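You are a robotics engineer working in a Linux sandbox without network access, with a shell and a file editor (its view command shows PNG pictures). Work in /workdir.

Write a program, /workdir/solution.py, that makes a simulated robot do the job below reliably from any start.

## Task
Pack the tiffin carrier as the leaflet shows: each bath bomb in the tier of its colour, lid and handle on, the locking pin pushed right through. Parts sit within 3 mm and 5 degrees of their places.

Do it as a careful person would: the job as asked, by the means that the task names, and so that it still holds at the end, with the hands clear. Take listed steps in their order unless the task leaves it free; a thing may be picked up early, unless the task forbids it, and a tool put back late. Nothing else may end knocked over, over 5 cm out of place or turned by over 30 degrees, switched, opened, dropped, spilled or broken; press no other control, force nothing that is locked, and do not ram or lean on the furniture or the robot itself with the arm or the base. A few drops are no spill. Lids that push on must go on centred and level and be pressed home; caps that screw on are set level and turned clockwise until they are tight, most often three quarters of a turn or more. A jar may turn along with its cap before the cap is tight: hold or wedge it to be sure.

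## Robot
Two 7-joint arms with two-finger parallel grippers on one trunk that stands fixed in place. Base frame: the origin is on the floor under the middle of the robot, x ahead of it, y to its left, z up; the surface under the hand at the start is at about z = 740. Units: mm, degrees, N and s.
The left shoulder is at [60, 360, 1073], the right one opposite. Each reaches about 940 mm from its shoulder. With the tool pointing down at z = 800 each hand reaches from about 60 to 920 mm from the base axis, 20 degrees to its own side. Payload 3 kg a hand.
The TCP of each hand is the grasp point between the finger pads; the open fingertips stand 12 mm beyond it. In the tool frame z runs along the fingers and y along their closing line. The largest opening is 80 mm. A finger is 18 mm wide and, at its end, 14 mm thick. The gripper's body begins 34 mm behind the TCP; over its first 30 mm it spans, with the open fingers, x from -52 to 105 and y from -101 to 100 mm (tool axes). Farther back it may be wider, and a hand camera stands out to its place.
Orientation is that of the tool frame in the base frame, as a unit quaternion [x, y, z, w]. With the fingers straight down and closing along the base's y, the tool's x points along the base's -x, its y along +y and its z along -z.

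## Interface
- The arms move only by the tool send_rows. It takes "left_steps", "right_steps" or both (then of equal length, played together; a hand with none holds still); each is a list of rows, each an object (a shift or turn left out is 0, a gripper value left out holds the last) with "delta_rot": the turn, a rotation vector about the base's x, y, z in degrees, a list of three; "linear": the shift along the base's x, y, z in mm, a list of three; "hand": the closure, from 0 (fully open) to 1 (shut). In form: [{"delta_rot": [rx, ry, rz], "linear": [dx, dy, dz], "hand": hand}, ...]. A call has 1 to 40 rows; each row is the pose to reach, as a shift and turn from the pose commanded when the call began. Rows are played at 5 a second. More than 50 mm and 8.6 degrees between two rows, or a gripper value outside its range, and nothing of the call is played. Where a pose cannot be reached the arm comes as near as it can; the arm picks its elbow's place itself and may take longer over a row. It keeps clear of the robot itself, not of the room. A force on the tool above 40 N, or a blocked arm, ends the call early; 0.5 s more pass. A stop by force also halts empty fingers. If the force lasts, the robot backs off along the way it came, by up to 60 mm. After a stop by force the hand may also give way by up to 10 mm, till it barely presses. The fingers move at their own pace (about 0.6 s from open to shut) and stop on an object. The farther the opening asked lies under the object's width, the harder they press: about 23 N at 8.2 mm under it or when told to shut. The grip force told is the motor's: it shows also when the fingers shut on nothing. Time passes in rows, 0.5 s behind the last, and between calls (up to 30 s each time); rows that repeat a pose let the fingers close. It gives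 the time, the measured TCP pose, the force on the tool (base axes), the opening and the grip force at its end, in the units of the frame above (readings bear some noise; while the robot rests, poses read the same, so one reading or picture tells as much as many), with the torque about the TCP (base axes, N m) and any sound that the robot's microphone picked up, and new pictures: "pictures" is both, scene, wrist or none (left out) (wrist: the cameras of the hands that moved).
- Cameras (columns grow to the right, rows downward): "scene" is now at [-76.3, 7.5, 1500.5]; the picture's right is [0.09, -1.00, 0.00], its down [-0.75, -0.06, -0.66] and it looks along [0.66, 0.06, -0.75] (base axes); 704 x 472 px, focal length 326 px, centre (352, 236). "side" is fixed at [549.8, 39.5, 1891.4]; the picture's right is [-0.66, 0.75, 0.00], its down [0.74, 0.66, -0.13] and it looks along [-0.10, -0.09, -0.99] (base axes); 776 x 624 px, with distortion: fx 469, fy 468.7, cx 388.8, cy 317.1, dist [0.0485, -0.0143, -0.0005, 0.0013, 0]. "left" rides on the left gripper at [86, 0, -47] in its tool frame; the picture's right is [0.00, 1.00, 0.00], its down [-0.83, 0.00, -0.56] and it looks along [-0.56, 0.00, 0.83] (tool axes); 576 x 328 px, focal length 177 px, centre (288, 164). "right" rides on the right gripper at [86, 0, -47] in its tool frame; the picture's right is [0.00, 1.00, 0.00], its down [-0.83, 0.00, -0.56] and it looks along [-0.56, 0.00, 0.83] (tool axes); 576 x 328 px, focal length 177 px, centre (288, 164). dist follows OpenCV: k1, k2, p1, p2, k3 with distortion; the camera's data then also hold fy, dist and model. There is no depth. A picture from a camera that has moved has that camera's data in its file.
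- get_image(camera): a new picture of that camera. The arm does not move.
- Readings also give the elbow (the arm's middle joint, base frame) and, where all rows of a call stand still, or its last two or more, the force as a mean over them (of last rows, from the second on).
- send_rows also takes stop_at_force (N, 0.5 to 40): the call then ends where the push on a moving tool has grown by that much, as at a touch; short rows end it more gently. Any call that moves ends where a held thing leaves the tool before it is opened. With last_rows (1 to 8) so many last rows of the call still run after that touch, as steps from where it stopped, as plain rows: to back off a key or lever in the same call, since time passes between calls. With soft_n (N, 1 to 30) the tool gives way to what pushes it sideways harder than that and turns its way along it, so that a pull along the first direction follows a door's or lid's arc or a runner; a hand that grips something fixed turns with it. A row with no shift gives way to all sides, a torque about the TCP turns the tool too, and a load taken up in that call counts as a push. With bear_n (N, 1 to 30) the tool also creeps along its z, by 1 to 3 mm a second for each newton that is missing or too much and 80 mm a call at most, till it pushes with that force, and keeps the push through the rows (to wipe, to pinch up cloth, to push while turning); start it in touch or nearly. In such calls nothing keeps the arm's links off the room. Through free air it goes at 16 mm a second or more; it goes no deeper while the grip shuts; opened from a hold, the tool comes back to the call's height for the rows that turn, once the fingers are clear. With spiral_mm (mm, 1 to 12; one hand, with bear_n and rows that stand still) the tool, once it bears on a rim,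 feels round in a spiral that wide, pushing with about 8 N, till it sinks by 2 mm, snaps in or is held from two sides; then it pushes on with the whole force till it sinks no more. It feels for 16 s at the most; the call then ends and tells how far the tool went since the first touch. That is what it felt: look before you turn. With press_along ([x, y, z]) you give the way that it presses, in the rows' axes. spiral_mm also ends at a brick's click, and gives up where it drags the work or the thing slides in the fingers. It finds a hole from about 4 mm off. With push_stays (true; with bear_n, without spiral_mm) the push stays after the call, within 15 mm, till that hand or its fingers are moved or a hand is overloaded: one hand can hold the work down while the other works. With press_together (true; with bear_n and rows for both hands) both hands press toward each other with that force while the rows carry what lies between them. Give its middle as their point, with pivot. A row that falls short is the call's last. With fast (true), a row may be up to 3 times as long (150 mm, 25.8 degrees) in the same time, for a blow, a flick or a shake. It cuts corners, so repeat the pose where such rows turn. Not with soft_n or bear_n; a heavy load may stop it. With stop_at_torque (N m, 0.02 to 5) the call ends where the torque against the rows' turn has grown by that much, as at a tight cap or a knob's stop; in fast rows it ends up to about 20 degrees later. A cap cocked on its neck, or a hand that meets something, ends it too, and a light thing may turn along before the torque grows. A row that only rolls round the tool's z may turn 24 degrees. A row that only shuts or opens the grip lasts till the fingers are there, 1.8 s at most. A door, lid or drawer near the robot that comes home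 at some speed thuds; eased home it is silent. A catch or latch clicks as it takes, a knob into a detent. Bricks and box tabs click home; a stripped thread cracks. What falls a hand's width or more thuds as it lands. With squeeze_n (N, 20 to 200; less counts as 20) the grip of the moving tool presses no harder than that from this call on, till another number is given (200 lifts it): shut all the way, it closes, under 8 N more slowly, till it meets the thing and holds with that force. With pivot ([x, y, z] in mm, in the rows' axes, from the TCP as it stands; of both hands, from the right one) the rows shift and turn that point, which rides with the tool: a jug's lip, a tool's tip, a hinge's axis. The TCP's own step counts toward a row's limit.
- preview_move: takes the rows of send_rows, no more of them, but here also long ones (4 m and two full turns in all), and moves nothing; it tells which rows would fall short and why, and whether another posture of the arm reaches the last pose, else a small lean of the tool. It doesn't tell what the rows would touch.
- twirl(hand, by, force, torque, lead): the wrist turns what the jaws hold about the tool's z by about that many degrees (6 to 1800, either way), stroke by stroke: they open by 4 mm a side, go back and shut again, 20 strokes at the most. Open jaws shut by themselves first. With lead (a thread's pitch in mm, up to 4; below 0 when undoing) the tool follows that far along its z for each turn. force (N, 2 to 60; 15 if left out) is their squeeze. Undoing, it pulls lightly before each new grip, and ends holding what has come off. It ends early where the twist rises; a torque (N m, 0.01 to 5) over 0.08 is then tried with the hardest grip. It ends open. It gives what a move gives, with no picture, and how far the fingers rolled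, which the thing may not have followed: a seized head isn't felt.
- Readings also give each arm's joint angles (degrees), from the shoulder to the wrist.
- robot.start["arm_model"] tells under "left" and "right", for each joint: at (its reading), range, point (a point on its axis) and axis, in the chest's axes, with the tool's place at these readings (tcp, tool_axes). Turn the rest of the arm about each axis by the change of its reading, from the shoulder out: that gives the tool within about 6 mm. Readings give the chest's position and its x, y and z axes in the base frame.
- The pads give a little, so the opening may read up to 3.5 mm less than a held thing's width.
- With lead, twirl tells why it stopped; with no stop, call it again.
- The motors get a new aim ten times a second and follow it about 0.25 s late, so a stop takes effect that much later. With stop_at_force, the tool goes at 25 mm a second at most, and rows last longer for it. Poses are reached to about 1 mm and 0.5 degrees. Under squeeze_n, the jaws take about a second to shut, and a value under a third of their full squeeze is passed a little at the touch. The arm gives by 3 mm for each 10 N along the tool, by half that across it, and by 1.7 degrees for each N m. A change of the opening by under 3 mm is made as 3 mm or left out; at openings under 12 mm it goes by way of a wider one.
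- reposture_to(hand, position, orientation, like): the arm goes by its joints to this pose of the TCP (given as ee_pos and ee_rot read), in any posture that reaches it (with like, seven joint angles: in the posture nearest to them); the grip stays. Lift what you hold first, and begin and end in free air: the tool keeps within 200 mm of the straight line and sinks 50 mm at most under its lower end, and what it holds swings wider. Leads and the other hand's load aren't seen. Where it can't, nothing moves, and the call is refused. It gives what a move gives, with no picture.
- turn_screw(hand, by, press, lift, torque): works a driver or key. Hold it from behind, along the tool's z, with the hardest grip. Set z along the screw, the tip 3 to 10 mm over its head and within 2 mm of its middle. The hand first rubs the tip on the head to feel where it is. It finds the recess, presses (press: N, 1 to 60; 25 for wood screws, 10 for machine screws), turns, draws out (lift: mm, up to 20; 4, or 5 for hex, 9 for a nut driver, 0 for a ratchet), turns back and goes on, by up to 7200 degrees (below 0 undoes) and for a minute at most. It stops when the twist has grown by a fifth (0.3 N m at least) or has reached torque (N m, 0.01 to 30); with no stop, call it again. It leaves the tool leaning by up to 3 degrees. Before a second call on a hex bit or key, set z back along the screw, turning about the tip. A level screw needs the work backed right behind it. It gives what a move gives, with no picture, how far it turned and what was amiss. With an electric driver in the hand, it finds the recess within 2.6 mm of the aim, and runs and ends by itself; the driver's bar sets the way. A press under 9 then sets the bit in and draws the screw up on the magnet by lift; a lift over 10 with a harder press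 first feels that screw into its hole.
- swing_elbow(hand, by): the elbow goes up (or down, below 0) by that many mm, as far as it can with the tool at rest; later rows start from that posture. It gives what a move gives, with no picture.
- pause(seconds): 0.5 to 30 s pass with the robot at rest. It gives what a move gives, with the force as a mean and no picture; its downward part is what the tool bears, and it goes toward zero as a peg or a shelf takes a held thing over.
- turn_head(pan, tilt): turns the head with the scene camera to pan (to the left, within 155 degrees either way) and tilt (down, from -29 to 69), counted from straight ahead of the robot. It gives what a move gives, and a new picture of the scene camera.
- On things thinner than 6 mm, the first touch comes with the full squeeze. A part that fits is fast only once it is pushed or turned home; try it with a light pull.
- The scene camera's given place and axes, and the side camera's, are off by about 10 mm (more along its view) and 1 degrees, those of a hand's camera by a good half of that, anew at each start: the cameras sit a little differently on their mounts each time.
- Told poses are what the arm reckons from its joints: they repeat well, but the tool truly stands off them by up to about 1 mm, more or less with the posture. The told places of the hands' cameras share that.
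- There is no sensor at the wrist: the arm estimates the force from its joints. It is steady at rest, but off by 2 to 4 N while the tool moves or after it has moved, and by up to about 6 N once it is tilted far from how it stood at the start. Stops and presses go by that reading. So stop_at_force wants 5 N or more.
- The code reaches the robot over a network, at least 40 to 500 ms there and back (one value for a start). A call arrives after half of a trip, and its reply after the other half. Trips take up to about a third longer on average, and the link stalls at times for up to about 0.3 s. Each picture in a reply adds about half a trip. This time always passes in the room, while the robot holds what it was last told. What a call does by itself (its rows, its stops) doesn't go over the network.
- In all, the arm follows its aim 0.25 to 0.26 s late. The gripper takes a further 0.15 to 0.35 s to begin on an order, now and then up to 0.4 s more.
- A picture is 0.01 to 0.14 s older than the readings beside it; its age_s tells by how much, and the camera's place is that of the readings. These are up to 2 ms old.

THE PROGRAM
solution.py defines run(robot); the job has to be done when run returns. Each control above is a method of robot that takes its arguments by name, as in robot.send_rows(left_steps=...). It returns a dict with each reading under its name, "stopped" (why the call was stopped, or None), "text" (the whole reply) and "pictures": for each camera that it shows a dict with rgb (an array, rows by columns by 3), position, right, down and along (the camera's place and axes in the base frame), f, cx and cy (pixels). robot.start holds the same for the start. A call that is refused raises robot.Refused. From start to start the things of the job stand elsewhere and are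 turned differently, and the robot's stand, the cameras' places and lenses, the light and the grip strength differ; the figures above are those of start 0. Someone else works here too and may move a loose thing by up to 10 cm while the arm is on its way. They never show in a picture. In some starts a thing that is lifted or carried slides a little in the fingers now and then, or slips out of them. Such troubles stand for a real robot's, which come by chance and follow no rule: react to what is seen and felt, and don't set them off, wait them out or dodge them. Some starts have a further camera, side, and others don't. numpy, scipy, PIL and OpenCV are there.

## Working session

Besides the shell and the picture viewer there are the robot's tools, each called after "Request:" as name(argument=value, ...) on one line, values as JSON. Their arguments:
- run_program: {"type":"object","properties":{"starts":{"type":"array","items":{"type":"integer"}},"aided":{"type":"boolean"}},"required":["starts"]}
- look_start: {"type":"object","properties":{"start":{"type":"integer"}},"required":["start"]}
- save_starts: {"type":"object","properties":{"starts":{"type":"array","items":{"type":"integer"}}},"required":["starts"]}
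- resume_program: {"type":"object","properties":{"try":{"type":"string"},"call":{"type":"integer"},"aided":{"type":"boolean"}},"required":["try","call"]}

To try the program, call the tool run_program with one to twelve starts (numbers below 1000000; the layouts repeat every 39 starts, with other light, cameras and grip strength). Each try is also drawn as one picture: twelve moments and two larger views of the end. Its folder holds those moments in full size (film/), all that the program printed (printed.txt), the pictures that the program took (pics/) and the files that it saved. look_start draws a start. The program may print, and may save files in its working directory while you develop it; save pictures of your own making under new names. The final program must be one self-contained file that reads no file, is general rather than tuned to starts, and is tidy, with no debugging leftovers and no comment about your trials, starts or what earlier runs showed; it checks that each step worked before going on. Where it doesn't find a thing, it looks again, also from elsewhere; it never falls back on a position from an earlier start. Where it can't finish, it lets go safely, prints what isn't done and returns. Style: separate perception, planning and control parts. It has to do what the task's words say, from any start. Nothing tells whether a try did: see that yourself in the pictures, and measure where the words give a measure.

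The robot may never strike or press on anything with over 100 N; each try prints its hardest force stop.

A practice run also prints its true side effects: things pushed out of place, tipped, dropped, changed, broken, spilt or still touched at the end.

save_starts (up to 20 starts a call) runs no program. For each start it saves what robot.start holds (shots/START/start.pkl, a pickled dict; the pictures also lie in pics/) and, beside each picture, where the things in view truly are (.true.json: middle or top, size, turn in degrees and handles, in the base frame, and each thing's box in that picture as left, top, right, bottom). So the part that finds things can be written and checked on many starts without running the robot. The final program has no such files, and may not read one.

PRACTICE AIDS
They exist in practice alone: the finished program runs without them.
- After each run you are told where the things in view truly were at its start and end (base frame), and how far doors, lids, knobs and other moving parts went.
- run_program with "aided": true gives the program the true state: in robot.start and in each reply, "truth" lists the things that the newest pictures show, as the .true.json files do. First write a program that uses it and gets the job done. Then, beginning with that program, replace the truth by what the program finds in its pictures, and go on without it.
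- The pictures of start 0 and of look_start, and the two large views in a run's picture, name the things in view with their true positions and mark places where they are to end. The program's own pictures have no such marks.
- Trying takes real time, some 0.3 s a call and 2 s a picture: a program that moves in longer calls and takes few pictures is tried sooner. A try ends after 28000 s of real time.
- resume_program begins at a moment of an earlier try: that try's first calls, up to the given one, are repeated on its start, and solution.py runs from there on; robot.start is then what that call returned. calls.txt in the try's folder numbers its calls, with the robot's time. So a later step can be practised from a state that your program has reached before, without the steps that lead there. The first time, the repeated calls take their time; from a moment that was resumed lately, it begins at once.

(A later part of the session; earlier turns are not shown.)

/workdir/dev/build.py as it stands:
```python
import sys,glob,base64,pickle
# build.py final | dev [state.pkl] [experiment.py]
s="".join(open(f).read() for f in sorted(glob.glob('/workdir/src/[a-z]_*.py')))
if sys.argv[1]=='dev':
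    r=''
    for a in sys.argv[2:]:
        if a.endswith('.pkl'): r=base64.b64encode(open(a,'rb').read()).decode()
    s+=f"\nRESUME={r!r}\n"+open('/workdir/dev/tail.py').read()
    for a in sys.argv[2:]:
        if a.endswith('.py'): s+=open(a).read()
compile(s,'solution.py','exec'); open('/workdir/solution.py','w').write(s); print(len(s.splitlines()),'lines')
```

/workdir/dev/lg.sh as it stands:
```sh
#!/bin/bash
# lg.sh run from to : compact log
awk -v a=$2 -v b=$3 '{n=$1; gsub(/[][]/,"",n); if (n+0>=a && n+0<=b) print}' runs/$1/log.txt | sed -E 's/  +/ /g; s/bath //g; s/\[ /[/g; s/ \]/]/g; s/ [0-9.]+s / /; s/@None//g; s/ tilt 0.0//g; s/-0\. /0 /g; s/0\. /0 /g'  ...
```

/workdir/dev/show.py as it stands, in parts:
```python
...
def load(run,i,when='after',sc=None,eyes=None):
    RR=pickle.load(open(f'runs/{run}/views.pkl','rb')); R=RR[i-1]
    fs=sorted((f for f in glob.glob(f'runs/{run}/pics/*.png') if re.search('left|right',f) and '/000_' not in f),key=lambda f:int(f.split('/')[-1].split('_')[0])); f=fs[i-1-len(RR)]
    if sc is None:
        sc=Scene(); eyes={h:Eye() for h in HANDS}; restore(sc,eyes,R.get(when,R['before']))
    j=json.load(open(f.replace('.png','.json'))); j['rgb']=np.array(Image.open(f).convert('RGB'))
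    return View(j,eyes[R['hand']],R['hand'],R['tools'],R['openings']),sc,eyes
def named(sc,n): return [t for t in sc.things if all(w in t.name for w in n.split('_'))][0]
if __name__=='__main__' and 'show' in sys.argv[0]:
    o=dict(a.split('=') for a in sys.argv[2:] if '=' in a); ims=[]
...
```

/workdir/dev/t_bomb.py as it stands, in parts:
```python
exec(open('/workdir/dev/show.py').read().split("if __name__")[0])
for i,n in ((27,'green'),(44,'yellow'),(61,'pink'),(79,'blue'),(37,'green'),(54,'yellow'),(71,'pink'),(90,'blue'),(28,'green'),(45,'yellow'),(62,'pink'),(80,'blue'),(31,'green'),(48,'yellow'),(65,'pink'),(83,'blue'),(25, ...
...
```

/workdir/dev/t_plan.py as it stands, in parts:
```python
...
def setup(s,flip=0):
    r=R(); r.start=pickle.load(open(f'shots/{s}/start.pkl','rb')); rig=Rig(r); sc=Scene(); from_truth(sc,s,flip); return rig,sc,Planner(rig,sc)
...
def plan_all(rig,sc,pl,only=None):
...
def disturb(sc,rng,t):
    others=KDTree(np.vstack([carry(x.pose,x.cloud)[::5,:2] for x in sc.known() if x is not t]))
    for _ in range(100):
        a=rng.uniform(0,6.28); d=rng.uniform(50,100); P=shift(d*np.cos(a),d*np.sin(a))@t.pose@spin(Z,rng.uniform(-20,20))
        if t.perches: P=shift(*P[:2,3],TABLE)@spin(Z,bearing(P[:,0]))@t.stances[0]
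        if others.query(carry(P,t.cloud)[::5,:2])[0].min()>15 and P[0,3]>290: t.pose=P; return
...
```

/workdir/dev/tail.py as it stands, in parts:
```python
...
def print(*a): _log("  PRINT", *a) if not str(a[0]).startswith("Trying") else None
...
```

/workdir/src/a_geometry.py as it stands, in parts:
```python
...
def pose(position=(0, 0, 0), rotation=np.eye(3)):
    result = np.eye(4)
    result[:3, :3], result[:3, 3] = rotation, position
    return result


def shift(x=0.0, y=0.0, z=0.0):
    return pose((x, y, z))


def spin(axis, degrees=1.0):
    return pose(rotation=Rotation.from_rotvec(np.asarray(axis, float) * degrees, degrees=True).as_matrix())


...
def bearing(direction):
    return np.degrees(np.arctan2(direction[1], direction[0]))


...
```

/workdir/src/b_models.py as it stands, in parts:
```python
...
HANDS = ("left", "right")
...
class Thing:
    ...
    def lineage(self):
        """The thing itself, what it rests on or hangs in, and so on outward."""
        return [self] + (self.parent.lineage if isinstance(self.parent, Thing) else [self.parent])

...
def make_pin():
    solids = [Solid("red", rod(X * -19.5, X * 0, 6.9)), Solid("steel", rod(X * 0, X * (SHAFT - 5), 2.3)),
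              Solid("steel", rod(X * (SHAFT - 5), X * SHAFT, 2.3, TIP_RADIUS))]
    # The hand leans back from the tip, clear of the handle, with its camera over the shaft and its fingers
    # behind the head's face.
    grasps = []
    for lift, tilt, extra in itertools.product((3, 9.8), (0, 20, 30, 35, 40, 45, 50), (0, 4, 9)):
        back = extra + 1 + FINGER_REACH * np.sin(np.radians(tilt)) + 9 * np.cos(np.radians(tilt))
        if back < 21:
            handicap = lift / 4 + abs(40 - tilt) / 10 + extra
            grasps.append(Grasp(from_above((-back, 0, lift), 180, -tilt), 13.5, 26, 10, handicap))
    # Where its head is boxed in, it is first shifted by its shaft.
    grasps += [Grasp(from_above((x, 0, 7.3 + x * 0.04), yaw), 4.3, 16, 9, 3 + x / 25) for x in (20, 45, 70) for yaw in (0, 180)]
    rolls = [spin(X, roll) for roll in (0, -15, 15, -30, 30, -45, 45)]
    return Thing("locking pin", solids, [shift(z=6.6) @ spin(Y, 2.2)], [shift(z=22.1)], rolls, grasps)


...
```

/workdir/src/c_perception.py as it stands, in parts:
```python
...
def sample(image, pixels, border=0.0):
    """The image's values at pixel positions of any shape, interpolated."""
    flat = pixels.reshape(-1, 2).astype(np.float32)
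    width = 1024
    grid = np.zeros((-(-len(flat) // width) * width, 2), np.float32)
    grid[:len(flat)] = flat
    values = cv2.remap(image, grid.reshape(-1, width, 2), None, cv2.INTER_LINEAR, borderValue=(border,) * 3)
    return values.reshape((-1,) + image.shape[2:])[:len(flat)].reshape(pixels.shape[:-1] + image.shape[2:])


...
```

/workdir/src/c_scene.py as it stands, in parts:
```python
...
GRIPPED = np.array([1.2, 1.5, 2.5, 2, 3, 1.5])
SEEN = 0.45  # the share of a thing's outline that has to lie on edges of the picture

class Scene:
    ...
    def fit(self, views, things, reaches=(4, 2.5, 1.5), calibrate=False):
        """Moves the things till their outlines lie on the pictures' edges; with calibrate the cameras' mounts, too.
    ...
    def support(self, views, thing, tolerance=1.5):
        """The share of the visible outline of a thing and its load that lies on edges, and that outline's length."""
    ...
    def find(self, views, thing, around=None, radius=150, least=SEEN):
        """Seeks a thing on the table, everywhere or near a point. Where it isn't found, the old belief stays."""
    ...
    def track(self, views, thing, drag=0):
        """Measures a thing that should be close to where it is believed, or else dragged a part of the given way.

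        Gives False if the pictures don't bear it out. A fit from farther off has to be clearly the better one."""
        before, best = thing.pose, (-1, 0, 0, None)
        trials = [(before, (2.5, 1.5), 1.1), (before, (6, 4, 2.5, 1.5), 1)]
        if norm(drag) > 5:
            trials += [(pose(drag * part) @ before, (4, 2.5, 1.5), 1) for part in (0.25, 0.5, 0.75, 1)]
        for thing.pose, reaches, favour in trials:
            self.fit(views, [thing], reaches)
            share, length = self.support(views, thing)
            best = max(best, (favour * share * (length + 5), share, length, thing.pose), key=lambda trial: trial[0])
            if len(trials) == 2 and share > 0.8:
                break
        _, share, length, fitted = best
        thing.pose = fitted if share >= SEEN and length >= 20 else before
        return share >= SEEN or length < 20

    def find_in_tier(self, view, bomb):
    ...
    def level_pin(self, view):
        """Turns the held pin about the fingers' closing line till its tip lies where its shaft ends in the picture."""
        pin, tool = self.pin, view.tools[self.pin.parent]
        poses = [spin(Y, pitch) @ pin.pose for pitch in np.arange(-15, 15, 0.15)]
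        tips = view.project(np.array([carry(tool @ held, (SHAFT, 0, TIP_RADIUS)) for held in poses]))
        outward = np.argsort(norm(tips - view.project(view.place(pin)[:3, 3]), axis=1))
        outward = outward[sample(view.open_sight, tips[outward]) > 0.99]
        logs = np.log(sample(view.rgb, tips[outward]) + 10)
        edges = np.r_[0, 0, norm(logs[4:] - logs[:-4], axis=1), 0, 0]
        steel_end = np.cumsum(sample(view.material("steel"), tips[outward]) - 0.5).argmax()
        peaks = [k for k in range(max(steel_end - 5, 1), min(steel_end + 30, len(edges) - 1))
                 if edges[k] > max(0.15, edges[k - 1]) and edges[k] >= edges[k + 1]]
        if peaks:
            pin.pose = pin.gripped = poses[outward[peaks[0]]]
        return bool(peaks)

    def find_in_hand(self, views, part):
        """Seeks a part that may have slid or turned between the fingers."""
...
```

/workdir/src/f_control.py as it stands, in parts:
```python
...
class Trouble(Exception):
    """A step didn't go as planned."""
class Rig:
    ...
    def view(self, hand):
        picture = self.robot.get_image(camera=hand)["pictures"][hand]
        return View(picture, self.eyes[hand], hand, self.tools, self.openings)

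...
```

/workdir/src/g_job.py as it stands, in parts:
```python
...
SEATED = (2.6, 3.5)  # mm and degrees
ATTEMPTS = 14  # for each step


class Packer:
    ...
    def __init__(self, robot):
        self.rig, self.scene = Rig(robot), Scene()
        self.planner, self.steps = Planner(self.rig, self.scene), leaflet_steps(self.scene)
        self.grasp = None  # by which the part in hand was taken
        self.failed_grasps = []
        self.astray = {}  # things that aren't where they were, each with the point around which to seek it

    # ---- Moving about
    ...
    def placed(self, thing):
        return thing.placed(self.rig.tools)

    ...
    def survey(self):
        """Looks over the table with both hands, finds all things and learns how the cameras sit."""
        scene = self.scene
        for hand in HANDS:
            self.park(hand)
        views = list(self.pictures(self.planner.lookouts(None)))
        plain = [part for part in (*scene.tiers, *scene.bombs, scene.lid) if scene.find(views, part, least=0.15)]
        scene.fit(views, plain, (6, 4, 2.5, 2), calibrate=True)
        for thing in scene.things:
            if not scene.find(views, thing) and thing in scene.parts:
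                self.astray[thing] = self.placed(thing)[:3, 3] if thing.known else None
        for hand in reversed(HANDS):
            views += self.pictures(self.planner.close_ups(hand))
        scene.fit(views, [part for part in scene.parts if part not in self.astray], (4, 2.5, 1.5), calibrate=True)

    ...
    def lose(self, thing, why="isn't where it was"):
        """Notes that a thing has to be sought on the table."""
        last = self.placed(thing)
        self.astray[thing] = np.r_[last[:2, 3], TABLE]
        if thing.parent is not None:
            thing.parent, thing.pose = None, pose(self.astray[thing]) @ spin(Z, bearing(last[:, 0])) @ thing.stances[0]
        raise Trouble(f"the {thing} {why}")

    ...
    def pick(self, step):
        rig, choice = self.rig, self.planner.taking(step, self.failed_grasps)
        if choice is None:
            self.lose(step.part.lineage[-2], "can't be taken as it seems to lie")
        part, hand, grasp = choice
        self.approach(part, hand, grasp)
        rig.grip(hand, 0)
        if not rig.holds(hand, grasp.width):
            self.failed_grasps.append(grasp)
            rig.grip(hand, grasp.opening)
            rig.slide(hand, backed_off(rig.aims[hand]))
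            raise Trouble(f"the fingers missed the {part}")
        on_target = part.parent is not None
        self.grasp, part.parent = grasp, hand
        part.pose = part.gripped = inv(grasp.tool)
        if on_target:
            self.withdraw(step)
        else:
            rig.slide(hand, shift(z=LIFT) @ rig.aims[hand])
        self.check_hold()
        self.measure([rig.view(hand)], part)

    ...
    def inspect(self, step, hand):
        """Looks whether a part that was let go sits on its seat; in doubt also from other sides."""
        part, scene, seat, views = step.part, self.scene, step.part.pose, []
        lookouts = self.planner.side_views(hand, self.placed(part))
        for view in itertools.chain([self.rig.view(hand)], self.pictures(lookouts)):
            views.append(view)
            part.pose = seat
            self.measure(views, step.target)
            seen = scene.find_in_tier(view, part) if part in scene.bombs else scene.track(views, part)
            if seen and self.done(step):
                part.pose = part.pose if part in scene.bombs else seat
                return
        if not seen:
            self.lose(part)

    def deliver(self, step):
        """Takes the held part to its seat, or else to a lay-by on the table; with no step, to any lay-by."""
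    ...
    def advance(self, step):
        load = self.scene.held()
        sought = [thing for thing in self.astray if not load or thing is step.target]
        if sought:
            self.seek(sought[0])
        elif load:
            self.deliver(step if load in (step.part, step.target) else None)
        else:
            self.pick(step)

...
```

View /workdir/dev/m0.png

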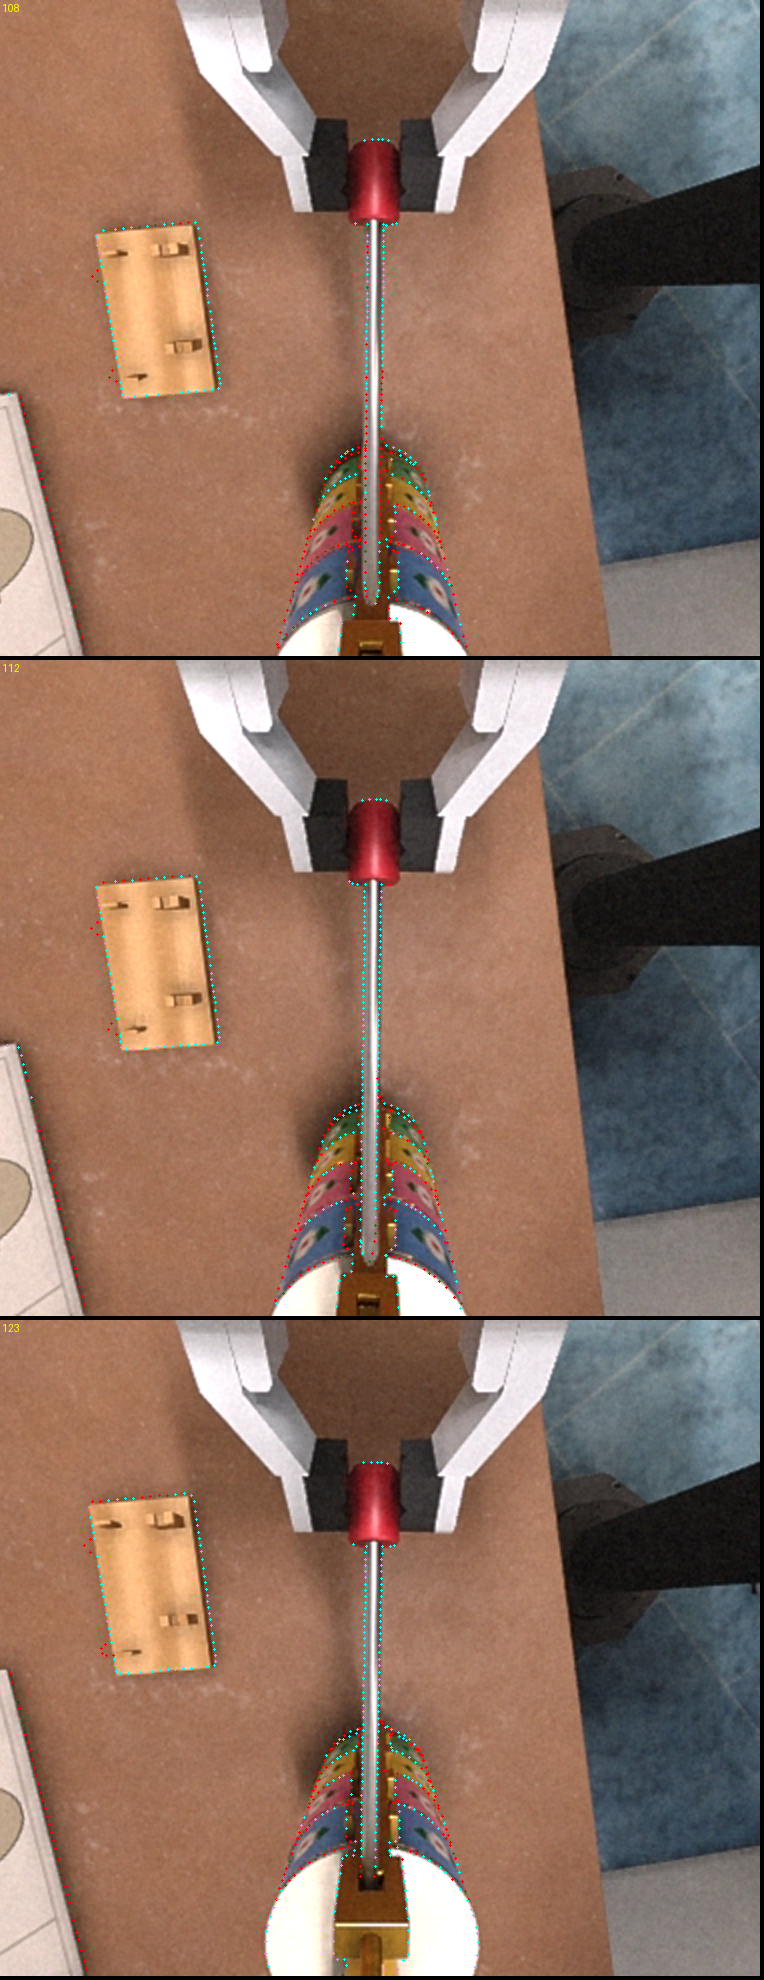

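```bash
cd /workdir; cat > dev/t_null.py <<'EOF'
exec(open('/workdir/dev/show.py').read().split("if __name__")[0])
rng=np.random.default_rng(0); res={}
for run in sys.argv[1:]:
    L=open(f'runs/{run}/log.txt').read()
    items=re.findall(r'pic \[(\d+)\] ([a-z ]+)@None',L)
    for i,n in items[::2]:
        v,sc,_=load(run,int(i)); t=named(sc,n.replace(' ','_')) if n!='handle' else sc.handle
        p0=t.pose; good=sc.support([v],t); o=[]
        for k in range(2):
            a=rng.uniform(0,6.28); d=rng.uniform(20,100); t.pose=shift(d*np.cos(a),d*np.sin(a))@p0@spin(Z,rng.uniform(-15,15))
            sc.fit([v],[t],(6,4,2.5,1.5)); s=sc.support([v],t)
            if norm(t.pose[:3,3]-p0[:3,3])>8: o.append((round(s[0],2),s[1],round(d)))
        res.setdefault(n.split()[-1],[]).append((good,o))
for n,r in res.items():
    g=sorted((round(x[0][0],2),x[0][1]) for x in r); b=sorted((y for x in r for y in x[1]),reverse=True)
    print(n,len(g),'good',[(float(a),b_) for a,b_ in g[:6]],'\n   bad',[(float(a),c,d) for a,c,d in b[:8]],'short',sum(y[1]<20 for y in b),len(b))
EOF
python dev/t_null.py 026_start3 026_start6 &
sed -i 's/itertools.product((3, 9.8), (0, 20, 30, 35, 40, 45, 50), (0, 4, 9))/itertools.product((3, 9.8), (40, 45, 50, 55, 60), (0, 3))/' src/b_models.py
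cat > dev/t_pin.py <<'EOF'
exec(open('/workdir/dev/t_plan.py').read())
for a in sys.argv[1:]:
    if 'r' in a:
        n=int(a[1:]); rng=np.random.default_rng(n); rig,sc,pl=setup(n%39); disturb(sc,rng,sc.frame if n%2 else sc.pin)
    else: rig,sc,pl=setup(int(a))
    p=sc.frame.pose.copy()
    print(a,p[:2,3].round(),round(bearing(p[:,0])),plan_all(rig,sc,pl,lambda st: st.part is sc.pin),end=' ; ',flush=True)
EOF
python dev/t_pin.py $(seq 0 38); wait; python - <<'EOF'
import pickle
s=pickle.load(open('/workdir/shots/0/start.pkl','rb'))
print(s['arm_model']['left']['range'],s['arm_model']['right']['range'])
EOF
```

```text
0 [644.  48.] 86  ; 1 [582.  65.] 84  ; 2 [460.  54.] 81  ; 3 [597. 156.] -102  ; 4 [404.  64.] -83  ; 5 [480.  19.] -3  ; 6 [741. 162.] -124  ; 7 [497.  24.] 4  ; 8 [685. -29.] 164  ; 9 [573. 100.] -110  ; 10 [498.  38.] -169  ; 11 [354.  79.] 15  ; 12 [550. -10.] 7  ; bomb 4 good [(0.81, 69), (0.91, 59), (0.91, 59), (0.92, 59)] 
   bad [(0.0, 81, 61), (0.0, 70, 45), (0.0, 67, 79), (0.0, 66, 78), (0.0, 62, 66), (0.0, 52, 85), (0.0, 49, 42), (0.0, 43, 91)] short 0 8
tier 22 good [(0.62, 129), (0.63, 150), (0.67, 155), (0.7, 120), (0.73, 124), (0.73, 131)] 
   bad [(0.68, 32, 85), (0.2, 70, 61), (0.1, 126, 29), (0.08, 59, 60), (0.07, 41, 66), (0.06, 127, 96), (0.06, 104, 38), (0.06, 99, 23)] short 1 44
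frame 46 good [(0.26, 18), (0.46, 221), (0.47, 197), (0.48, 197), (0.51, 226), (0.52, 354)] 
   bad [(0.35, 155, 28), (0.26, 156, 38), (0.22, 13, 53), (0.19, 281, 21), (0.18, 136, 36), (0.15, 193, 26), (0.15, 160, 46), (0.13, 174, 58)] short 3 92
pin 1 good [(0.74, 99)] 
   bad [(0.0, 107, 21), (0.0, 103, 27)] short 0 2
lid 1 good [(0.78, 130)] 
   bad [(0.03, 155, 54), (0.03, 92, 96)] short 0 2
handle 1 good [(0.69, 224)] 
   bad [(0.08, 245, 20), (0.05, 259, 41)] short 0 2
13 [489. 119.] -85  ; 14 [470. -24.] -67  ; 15 [402. -51.] -87  ; 16 [548.  11.] -170  ; 17 [490. 141.] -1  ; 18 [297. 216.] -84  ; 19 [429.  -6.] 67  ; 20 [496.  18.] -89  ; 21 [513.  99.] -96 lpin via(lpin,l5) l2 13s ; 22 [419. 106.] 6  ; 23 [405. -39.] 83 lpin via(lpin,r6) r3 9s ; 24 [365.   9.] 123  ; 25 [437. 168.] 0  ; 26 [530. 200.] 168  ; 27 [457.  74.] -8  ; 28 [307. 119.] -34  ; 29 [497. 125.] -102  ; 30 [643.  31.] -85  ; 31 [530. 120.] -90  ; 32 [312.  84.] 51  ; 33 [572. -19.] -9  ; 34 [321.  12.] 66 lpin via(lpin,r2) l2 11s ; 35 [667.  30.] 176  ; 36 [353. -31.] 33  ; 37 [592. 128.] -58 lpin via(lpin,r6) l2 9s ; 38 [491.  86.] -174  ; [[-164.0, 164.0], [-99.0, 99.0], [-164.0, 164.0], [6.0, 174.0], [-164.0, 164.0], [-33.0, 179.0], [-209.0, 119.0]] [[-164.0, 164.0], [-99.0, 99.0], [-164.0, 164.0], [6.0, 174.0], [-164.0, 164.0], [-33.0, 179.0], [-209.0, 119.0]]
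```

```bash
cd /workdir; cat > dev/ed.py <<'EOF'
def sub(f,a,b):
    f='/workdir/'+f if '/' in f else __import__('glob').glob(f'/workdir/src/{f}*.py')[0]
    s=open(f).read(); assert s.count(a)==1,(f,a,s.count(a)); open(f,'w').write(s.replace(a,b))
EOF
python - <<'EOF'
exec(open('dev/ed.py').read())
sub('c_per',"grid = np.zeros((-(-len(flat) // width) * width, 2), np.float32)","grid = np.zeros(((len(flat) // width + 1) * width, 2), np.float32)")
sub('c_sc',"SEEN = 0.45  # the share of a thing's outline that has to lie on edges of the picture","# The share of a thing's outline that has to lie on edges of the picture: anywhere, and where it is expected.\nSEEN, FAINT = 0.45, 0.33")
sub('c_sc','''        Gives False if the pictures don't bear it out. A fit from farther off has to be clearly the better one."""''','''        Gives its support, or 1 if it is out of sight. A fit from farther off has to be clearly the better one."""''')
sub('c_sc','''        thing.pose = fitted if share >= SEEN and length >= 20 else before
        return share >= SEEN or length < 20
''','''        thing.pose = fitted if share >= FAINT and length >= 20 else before
        return share if length >= 20 else 1.0
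''')
sub('c_sc','''        outward = outward[sample(view.open_sight, tips[outward]) > 0.99]
''','''        outward = outward[sample(view.open_sight, tips[outward]) > 0.99]
        if len(outward) < 10:
            return False
''')
sub('g_job','''        scene = self.scene
        if scene.track(views, thing, drag):
            return
        if thing.parent in HANDS:
            if not scene.find_in_hand(views, thing):
                raise Trouble(f"the {thing} can't be made out in the hand")
        else:
            lowest = thing.lineage[-2]
            if not scene.find(views[-1:], lowest, self.placed(lowest)[:3, 3]):
                self.lose(lowest)
''','''        scene, lowest = self.scene, thing.lineage[-2]
        share = scene.track(views, thing, drag)
        if share >= SEEN:
            return
        if thing.parent in HANDS:
            if not scene.find_in_hand(views, thing) and share < FAINT:
                raise Trouble(f"the {thing} can't be made out in the hand")
        elif not scene.find(views[-1:], lowest, self.placed(lowest)[:3, 3], least=max(SEEN, share + 0.1)) and share < FAINT:
            self.lose(lowest)
''')
sub('g_job',"else scene.track(views, part)","else scene.track(views, part) >= FAINT")
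sub('g_job','''        self.failed_grasps = []
''','''        self.failed_grasps = []
        self.deliveries = 0  # begun with that grasp
''')
sub('g_job','''        self.grasp, part.parent = grasp, hand
''','''        self.grasp, self.deliveries, part.parent = grasp, 0, hand
''')
sub('g_job','''            self.deliver(step if load in (step.part, step.target) else None)
''','''            self.deliveries += 1
            self.deliver(step if load in (step.part, step.target) and self.deliveries <= DELIVERIES else None)
''')
sub('g_job','''ATTEMPTS = 14  # for each step
''','''DELIVERIES = 4  # after so many with one grasp, a part is laid down and taken anew
ATTEMPTS = 20  # for each step
''')
sub('b_mod','''    # The hand leans back from the tip, clear of the handle, with its camera over the shaft and its fingers
    # behind the head's face.''','''    # The hand leans back, clear of the handle and so far that its camera sees the tip, with its fingers
    # behind the head's face.''')
EOF
python dev/build.py dev
```

```text
1764 lines
```

Request:
run_program(starts=[1,2,4,5,6,7], aided=true)

```text
start 1: the program ran to its end; ended at 611 s after 366 calls; force stops 0; side effects: none; picture: runs/027_start1/film.png
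truly, at the start (base frame, mm): tiffin frame middle [582.0, 65.0, 834.0], turned 84.0 degrees; green tier middle [562.0, 415.0, 759.0], turned -95.0 degrees; green bath bomb middle [287.0, 2.0, 751.0], turned 94.0 degrees; yellow tier middle [367.0, 98.0, 759.0], turned 90.0 degrees; yellow bath bomb middle [288.0, -210.0, 751.0], turned 171.0 degrees; pink tier middle [569.0, 221.0, 759.0], turned -89.0 degrees; pink bath bomb middle [363.0, -44.0, 751.0], turned -21.0 degrees; blue tier middle [333.0, 251.0, 759.0], turned 177.0 degrees; blue bath bomb middle [480.0, 39.0, 751.0], turned -179.0 degrees; tiffin lid middle [426.0, -218.0, 755.0], turned -108.0 degrees; tiffin handle middle [599.0, -177.0, 778.0], turned -112.0 degrees; locking pin middle [536.0, -154.0, 763.0], turned -79.0 degrees; handle rest middle [558.0, -146.0, 752.0], turned -79.0 degrees; leaflet middle [789.0, 44.0, 873.0], turned -92.0 degrees
truly, at the end (base frame, mm): tiffin frame middle [583.0, 65.0, 834.0], turned 84.0 degrees; green tier middle [582.0, 64.0, 765.0], turned -96.0 degrees; green bath bomb middle [582.0, 64.0, 764.0], turned 159.0 degrees; yellow tier middle [583.0, 64.0, 799.0], turned 84.0 degrees; yellow bath bomb middle [585.0, 64.0, 798.0], turned 161.0 degrees; pink tier middle [583.0, 64.0, 833.0], turned -96.0 degrees; pink bath bomb middle [583.0, 64.0, 832.0], turned -5.0 degrees; blue tier middle [583.0, 64.0, 867.0], turned 84.0 degrees; blue bath bomb middle [582.0, 63.0, 866.0], turned 96.0 degrees; tiffin lid middle [583.0, 64.0, 895.0], turned -83.0 degrees; tiffin handle middle [582.0, 65.0, 942.0], turned -96.0 degrees; locking pin middle [583.0, 61.0, 916.0], turned -96.0 degrees
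calls 366 pics 116 undone [] troubles [] moves []

start 2: the program ran to its end; ended at 647 s after 383 calls; force stops 0; side effects: none; picture: runs/027_start2/film.png
truly, at the start (base frame, mm): tiffin frame middle [460.0, 54.0, 834.0], turned 81.0 degrees; green tier middle [586.0, 360.0, 759.0], turned -88.0 degrees; green bath bomb middle [322.0, -22.0, 751.0], turned -16.0 degrees; yellow tier middle [355.0, 231.0, 759.0], turned 78.0 degrees; yellow bath bomb middle [383.0, -223.0, 751.0], turned -73.0 degrees; pink tier middle [589.0, 163.0, 759.0], turned 178.0 degrees; pink bath bomb middle [310.0, -99.0, 751.0], turned 105.0 degrees; blue tier middle [357.0, 370.0, 759.0], turned -80.0 degrees; blue bath bomb middle [454.0, -58.0, 751.0], turned 7.0 degrees; tiffin lid middle [592.0, -257.0, 755.0], turned -109.0 degrees; tiffin handle middle [605.0, -64.0, 782.0], turned 139.0 degrees; locking pin middle [521.0, -110.0, 745.0], turned -80.0 degrees; leaflet middle [795.0, 93.0, 873.0], turned -91.0 degrees; handle rest middle [566.0, -92.0, 752.0], turned -76.0 degrees
truly, at the end (base frame, mm): tiffin frame middle [461.0, 53.0, 834.0], turned 81.0 degrees; green tier middle [460.0, 52.0, 765.0], turned -99.0 degrees; green bath bomb middle [459.0, 52.0, 764.0], turned 25.0 degrees; yellow tier middle [461.0, 53.0, 799.0], turned 82.0 degrees; yellow bath bomb middle [460.0, 54.0, 798.0], turned -58.0 degrees; pink tier middle [461.0, 53.0, 833.0], turned 81.0 degrees; pink bath bomb middle [459.0, 54.0, 832.0], turned 55.0 degrees; blue tier middle [461.0, 52.0, 867.0], turned -99.0 degrees; blue bath bomb middle [462.0, 52.0, 866.0], turned -10.0 degrees; tiffin lid middle [461.0, 52.0, 895.0], turned -79.0 degrees; tiffin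 handle middle [461.0, 53.0, 942.0], turned 81.0 degrees; locking pin middle [461.0, 50.0, 916.0], turned -99.0 degrees
calls 383 pics 117 undone [] troubles [] moves []

start 4: the program ran to its end; ended at 909 s after 467 calls; force stops 0; side effects: none; picture: runs/027_start4/film.png
truly, at the start (base frame, mm): tiffin frame middle [404.0, 64.0, 834.0], turned -83.0 degrees; green tier middle [652.0, 400.0, 759.0], turned 122.0 degrees; green bath bomb middle [299.0, 49.0, 751.0], turned -141.0 degrees; yellow tier middle [353.0, 204.0, 759.0], turned -76.0 degrees; yellow bath bomb middle [290.0, -161.0, 751.0], turned 80.0 degrees; pink tier middle [497.0, 266.0, 759.0], turned 146.0 degrees; pink bath bomb middle [297.0, -46.0, 751.0], turned -2.0 degrees; blue tier middle [314.0, 400.0, 759.0], turned 79.0 degrees; blue bath bomb middle [464.0, -97.0, 751.0], turned 20.0 degrees; tiffin lid middle [579.0, -262.0, 755.0], turned -100.0 degrees; tiffin handle middle [596.0, -146.0, 778.0], turned 52.0 degrees; locking pin middle [577.0, -40.0, 763.0], turned -81.0 degrees; leaflet middle [803.0, 2.0, 873.0], turned -94.0 degrees; handle rest middle [599.0, -33.0, 752.0], turned -81.0 degrees
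truly, at the end (base frame, mm): tiffin frame middle [405.0, 64.0, 834.0], turned -81.0 degrees; green tier middle [405.0, 64.0, 765.0], turned 99.0 degrees; green bath bomb middle [406.0, 64.0, 764.0], turned 170.0 degrees; yellow tier middle [405.0, 63.0, 799.0], turned -81.0 degrees; yellow bath bomb middle [404.0, 64.0, 798.0], turned 12.0 degrees; pink tier middle [405.0, 64.0, 833.0], turned 99.0 degrees; pink bath bomb middle [406.0, 63.0, 832.0], turned -18.0 degrees; blue tier middle [406.0, 65.0, 867.0], turned 99.0 degrees; blue bath bomb middle [405.0, 65.0, 866.0], turned 17.0 degrees; tiffin lid middle [406.0, 64.0, 895.0], turned -77.0 degrees; tiffin handle middle [405.0, 64.0, 942.0], turned 99.0 degrees; locking pin middle [405.0, 60.0, 916.0], turned -81.0 degrees
calls 467 pics 145 undone [] troubles ['179:the pink bath bomb has left the fingers', "282:the blue bath bomb can't be made out in the hand", "286:the blue bath bomb can't be made out in the hand", "290:the blue bath bomb can't be made out in the hand", "294:the blue bath bomb can't be made out in the hand", "438:the locking pin isn't over its place"] moves ['187:pink bath bomb:17']

start 5: the program ran to its end; ended at 679 s after 370 calls; force stops 0; side effects: none; picture: runs/027_start5/film.png
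truly, at the start (base frame, mm): tiffin frame middle [480.0, 19.0, 834.0], turned -3.0 degrees; green tier middle [596.0, 369.0, 759.0], turned 84.0 degrees; green bath bomb middle [330.0, 28.0, 751.0], turned -179.0 degrees; yellow tier middle [419.0, 144.0, 759.0], turned -98.0 degrees; yellow bath bomb middle [360.0, -296.0, 751.0], turned -70.0 degrees; pink tier middle [592.0, 155.0, 759.0], turned -162.0 degrees; pink bath bomb middle [446.0, -210.0, 751.0], turned 153.0 degrees; blue tier middle [420.0, 287.0, 759.0], turned -114.0 degrees; blue bath bomb middle [518.0, -97.0, 751.0], turned -48.0 degrees; tiffin lid middle [496.0, -331.0, 755.0], turned 176.0 degrees; tiffin handle middle [548.0, -221.0, 778.0], turned 0.0 degrees; locking pin middle [614.0, -140.0, 763.0], turned -62.0 degrees; leaflet middle [852.0, 2.0, 873.0], turned -93.0 degrees; handle rest middle [633.0, -126.0, 752.0], turned -62.0 degrees
truly, at the end (base frame, mm): tiffin frame middle [480.0, 19.0, 834.0], turned -3.0 degrees; green tier middle [481.0, 19.0, 765.0], turned -3.0 degrees; green bath bomb middle [481.0, 18.0, 764.0], turned 147.0 degrees; yellow tier middle [481.0, 19.0, 799.0], turned 177.0 degrees; yellow bath bomb middle [481.0, 18.0, 798.0], turned -150.0 degrees; pink tier middle [481.0, 18.0, 833.0], turned 177.0 degrees; pink bath bomb middle [480.0, 19.0, 832.0], turned 164.0 degrees; blue tier middle [481.0, 18.0, 867.0], turned 177.0 degrees; blue bath bomb middle [481.0, 19.0, 866.0], turned -147.0 degrees; tiffin lid middle [480.0, 18.0, 895.0], turned -146.0 degrees; tiffin handle middle [481.0, 18.0, 942.0], turned -3.0 degrees; locking pin middle [477.0, 19.0, 916.0], turned 177.0 degrees
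calls 370 pics 119 undone [] troubles [] moves []

start 6: the program ran to its end; ended at 711 s after 419 calls; force stops 0; side effects: none; picture: runs/027_start6/film.png
truly, at the start (base frame, mm): tiffin frame middle [741.0, 162.0, 834.0], turned -124.0 degrees; green tier middle [817.0, 505.0, 759.0], turned 84.0 degrees; green bath bomb middle [564.0, 101.0, 751.0], turned -142.0 degrees; yellow tier middle [562.0, 288.0, 759.0], turned -121.0 degrees; yellow bath bomb middle [478.0, -113.0, 751.0], turned -87.0 degrees; pink tier middle [723.0, 354.0, 759.0], turned -62.0 degrees; pink bath bomb middle [487.0, 13.0, 751.0], turned 123.0 degrees; blue tier middle [641.0, 536.0, 759.0], turned -106.0 degrees; blue bath bomb middle [601.0, 7.0, 751.0], turned 53.0 degrees; tiffin lid middle [663.0, -259.0, 755.0], turned -166.0 degrees; tiffin handle middle [788.0, -79.0, 753.0], turned -62.0 degrees; locking pin middle [686.0, -91.0, 763.0], turned -86.0 degrees; handle rest middle [709.0, -86.0, 752.0], turned -86.0 degrees
truly, at the end (base frame, mm): tiffin frame middle [741.0, 162.0, 834.0], turned -124.0 degrees; green tier middle [741.0, 162.0, 765.0], turned 56.0 degrees; green bath bomb middle [741.0, 162.0, 764.0], turned -173.0 degrees; yellow tier middle [741.0, 162.0, 799.0], turned -124.0 degrees; yellow bath bomb middle [742.0, 162.0, 798.0], turned -73.0 degrees; pink tier middle [741.0, 162.0, 833.0], turned -124.0 degrees; pink bath bomb middle [740.0, 162.0, 832.0], turned 115.0 degrees; blue tier middle [741.0, 161.0, 867.0], turned -124.0 degrees; blue bath bomb middle [740.0, 161.0, 866.0], turned 39.0 degrees; tiffin lid middle [740.0, 161.0, 895.0], turned -132.0 degrees; tiffin handle middle [741.0, 163.0, 942.0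], turned -124.0 degrees; locking pin middle [739.0, 158.0, 916.0], turned -124.0 degrees
calls 419 pics 139 undone [] troubles ["175:the pink bath bomb can't be made out in the hand", "179:the pink bath bomb can't be made out in the hand", "183:the pink bath bomb can't be made out in the hand", "188:the pink bath bomb can't be made out in the hand", '211:the left arm was stopped on its way: stopped in row 4 (left hand): the held thing left the tool; the commanded pose is now the measured one', '211:the pink bath bomb has left the fingers', "342:the handle can't be taken as it seems to lie"] moves ['48:yellow tier:81']

start 7: the program ran to its end; ended at 916 s after 439 calls; force stops 0; side effects: tk bomb pink is still touched; picture: runs/027_start7/film.png
truly, at the start (base frame, mm): tiffin frame middle [497.0, 24.0, 834.0], turned 4.0 degrees; green tier middle [628.0, 379.0, 759.0], turned -160.0 degrees; green bath bomb middle [390.0, -16.0, 751.0], turned -22.0 degrees; yellow tier middle [316.0, 167.0, 759.0], turned 58.0 degrees; yellow bath bomb middle [437.0, -210.0, 751.0], turned -149.0 degrees; pink tier middle [533.0, 177.0, 759.0], turned 104.0 degrees; pink bath bomb middle [356.0, -105.0, 751.0], turned 137.0 degrees; blue tier middle [321.0, 357.0, 759.0], turned 60.0 degrees; blue bath bomb middle [436.0, -115.0, 751.0], turned -9.0 degrees; tiffin lid middle [589.0, -346.0, 755.0], turned 45.0 degrees; tiffin handle middle [618.0, -134.0, 778.0], turned -103.0 degrees; locking pin middle [517.0, -148.0, 763.0], turned -89.0 degrees; leaflet middle [780.0, -59.0, 873.0], turned -86.0 degrees; handle rest middle [540.0, -144.0, 752.0], turned -89.0 degrees
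truly, at the end (base frame, mm): tiffin frame middle [497.0, 24.0, 834.0], turned 5.0 degrees; green tier middle [498.0, 25.0, 765.0], turned -175.0 degrees; green bath bomb middle [497.0, 25.0, 764.0], turned -49.0 degrees; yellow tier middle [499.0, 25.0, 799.0], turned 5.0 degrees; yellow bath bomb middle [498.0, 25.0, 798.0], turned 159.0 degrees; pink tier middle [498.0, 24.0, 833.0], turned 96.0 degrees; pink bath bomb middle [-78.0, -125.0, 764.0], turned -162.0 degrees; blue tier middle [326.0, 363.0, 759.0], turned 59.0 degrees; blue bath bomb middle [324.0, 362.0, 758.0], turned -8.0 degrees; tiffin lid middle [589.0, -346.0, 755.0], turned 45.0 degrees; tiffin handle middle [618.0, -134.0, 778.0], turned -103.0 degrees; locking pin middle [517.0, -148.0, 763.0], turned -89.0 degrees
calls 439 pics 113 undone [blue bath bomb, blue tier] troubles ['217:the left arm was stopped on its way: stopped in row 1 (left hand): the held thing left the tool; the commanded pose is now the measured one', '217:the pink tier has left the fingers', '271:the right arm was stopped on its way: stopped in row 3 (right hand): the held thing left the tool; the commanded pose is now the measured one', '271:the blue bath bomb has left the fingers', '291:the hand met something on its way to the blue bath bomb', '299:the hand met something on its way to the blue bath bomb', '308:the hand met something on its way to the blue bath bomb', '318:the hand met something on its way to the blue bath bomb'] moves ['221:blue bath bomb:23']
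```

```bash
cd /workdir; ls runs | tail -3
```

```text
027_start5
027_start6
027_start7
```

```bash
cd /workdir; echo "--4"; dev/lg.sh 027_start4 168 200 'slide True\|cpu' 150; dev/lg.sh 027_start4 272 312 'slide True\|route\|cpu' 150 | head -50
```

```text
--4
[168] grip left 62 -> 62.5 0.0
[168] route right [362. 57. 878.] [362. 57. 968.] [400 -430 1330.]
[170] go right [400 -430 1330.] [0.7 0.5] [-11 -33 0 112 0 101 -12] dq 0.0
[170] route left [400 430 1330.] [298. -46. 910.] [298. -46. 820.]
[173] go left [298. -46. 820.] [0.6 0.2] [-67 -26 132 140 41 29 -72] dq 132.0
[174] pic [55] pink bomb [296.9 -47.1 740.] yaw 117.1 sup 0.85/66 ERR [-0.1 -1.1 -0.8]
[176] pic [55, 56] pink bomb [297. -47.1 740.] yaw 117.3 sup 0.84/144 ERR [0 -1.1 -0.8]
[178] grip left 0 -> 47.5 21.7
[179] STOPPED send_rows stopped in row 3 (left hand): the held thing left the tool; the commanded pose is now the 
[179] LOSE pink bomb {'name': 'pink bomb', 'centre': [314.0, -46.0, 751.0], 'size': [49.0, 49.0, 22.0], 'yaw': -1.0, 'tilt': 0, 'foot_top_z': [740.0, 
[179] TROUBLE the pink bomb has left the fingers
[179] ADVANCE pink bomb None [pink bomb]
[179] route left [296. -48. 800.] [296. -48. 890.] [400 430 1330.]
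[183] go left [400 430 1330.] [0.7 0.4] [-121 50 144 110 -28 111 23] dq 144.0
[184] reposture left [-11.3 -33. -0.3 112.1 0.5 100.6 -11.4]
[184] route right [400 -430 1331.] [215. -47. 942.]
[186] go right [215. -47. 942.] [0.4 0.3] [9 -40 61 160 45 52 31] dq 61.0
[187] TRUEMOVE pink bomb [297. -46. 751. -2. 0.] -> [314. -46. 751. -1. 0.] tool [214.7 -47.1 941.6]
[187] route right [215. -47. 942.] [349. -110 942.]
[188] go right [349. -110 942.] [0.6 0.2] [13 -18 30 158 14 39 -100] dq 30.0
[189] FIND [57, 58] pink bomb True ERR [0.6 -0.3 -0.8]
[189] ADVANCE pink bomb None []
[190] grip left 62 -> 61.5 0.0
[190] route right [349. -110 942.] [400 -430 1330.]
[193] go right [400 -430 1330.] [0.5 0.3] [-33 -34 13 112 7 102 -20] dq 21.0
[193] route left [400 430 1329.] [315. -46. 910.] [315. -46. 820.]
[195] go left [315. -46. 820.] [0.6 0.1] [28 19 27 140 -22 24 -16] dq 30.0
[196] pic [59] pink bomb [313.5 -46.9 740.] yaw 10.7 sup 0.89/66 ERR [-0.5 -0.9 -0.8]
[198] pic [59, 60] pink bomb [313.7 -46.8 740.] yaw 10.7 sup 0.91/144 ERR [-0.3 -0.8 -0.8]
[200] grip left 0 -> 48.0 21.2
[272] pic [83] blue bomb [464.2 -97.5 740.] yaw -136.4 sup 0.92/70 ERR [0.2 -0.5 -0.8]
[274] pic [83, 84] blue bomb [464.4 -98.3 740.] yaw -136.7 sup 0.91/153 ERR [0.4 -1.3 -0.8]
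[276] grip right 0 -> 47.8 21.1
[278] pic [85] blue bomb@right slip [-0.3 -0.9 0 -0.6 -0.3 -0.1] sup 0.82/73 ERR [1.5 -1.3 -0.5]
[278] ADVANCE blue bomb right []
[281] go right [559. 159. 826.] [0.6 0.5] [26 52 26 83 -28 52 -19] dq 27.0
[281] align [0 0 62.]
[282] pic [86] blue tier [559.9 158.2 740.] yaw -179.9 sup 0.66/140 ERR [-0.1 -1.8 0.] 0.1
[282] FIND_IN_HAND blue bomb False
[282] TROUBLE the blue bomb can't be made out in the hand
[283] ADVANCE blue bomb right []
[285] go right [559. 158. 826.] [0.6 0.4] [25 52 28 83 -29 53 -19] dq 28.0
[285] align [0 0 62.]
[286] pic [87] blue tier [560.1 158.3 740.] yaw -180.0 sup 0.71/139 ERR [0.1 -1.7 0.] 0.0
[286] FIND_IN_HAND blue bomb False
[286] TROUBLE the blue bomb can't be made out in the hand
[287] ADVANCE blue bomb right []
[289] go right [559. 158. 826.] [0.7 0.4] [25 52 28 83 -28 52 -19] dq 28.0
[289] align [0 0 62.]
[290] pic [88] blue tier [560.1 158.4 740.] yaw 180.0 sup 0.69/140 ERR [0.1 -1.6 0.] -0.0
[290] FIND_IN_HAND blue bomb False
[290] TROUBLE the blue bomb can't be made out in the hand
[291] ADVANCE blue bomb right []
[293] go right [559. 158. 826.] [0.4 0.5] [25 52 27 83 -28 52 -19] dq 28.0
[293] align [0 0 62.]
[294] pic [89] blue tier [560.2 158.4 740.] yaw 180.0 sup 0.69/139 ERR [0.2 -1.6 0.] -0.0
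[294] FIND_IN_HAND blue bomb False
[294] TROUBLE the blue bomb can't be made out in the hand
[295] ADVANCE blue bomb right []
[298] go right [459. -80 799.] [0.8 0.2] [5 24 26 138 -29 23 -23] dq 30.0
[298] align [460 -80 775.]
[299] pic [90] blue bomb@right slip [0.5 -0.6 5.5 -0.1 1.5 -0.] sup 0.77/76 ERR [0.6 -2.7 1.2] T1
[301] pic [91] blue bomb@right slip [0.3 -0.9 6. -1.8 2. -0.] sup 0.81/76 ERR [0.5 -2.6 -0.] T2
[301] left [-0.2 -0.4 0.3 0.3 -1.7 0.1]
[302] STOPPED send_rows stopped in row 9 (right hand): the force on the tool changed by as much as was asked; the 
[302] slide False miss [-0.9 -0.5 -1.6 0 0.1 0.1] F [0.2 1. -1.5]
[303] pic [92] blue bomb@right slip [0.2 -0.9 5.6 -1.8 4.1 -0.1] sup 0.75/75 ERR [-0.3 -2.9 0.8]
[304] grip right 50.1 -> 50.0 0.0
[306] pic [93] blue bomb [461.1 -77.9 740.] yaw -160.1 sup 0.89/68 ERR [0.1 -0.9 -0.8]
[306] ADVANCE blue bomb None []
[307] grip right 62 -> 62.0 0.1
[311] go right [461. -78. 820.] [0.7 0.2] [-2 22 33 138 -28 26 -45] dq 37.0
[312] pic [94] blue bomb [461.2 -77.8 740.] yaw -160.2 sup 0.89/70 ERR [0.2 -0.8 -0.8]
```

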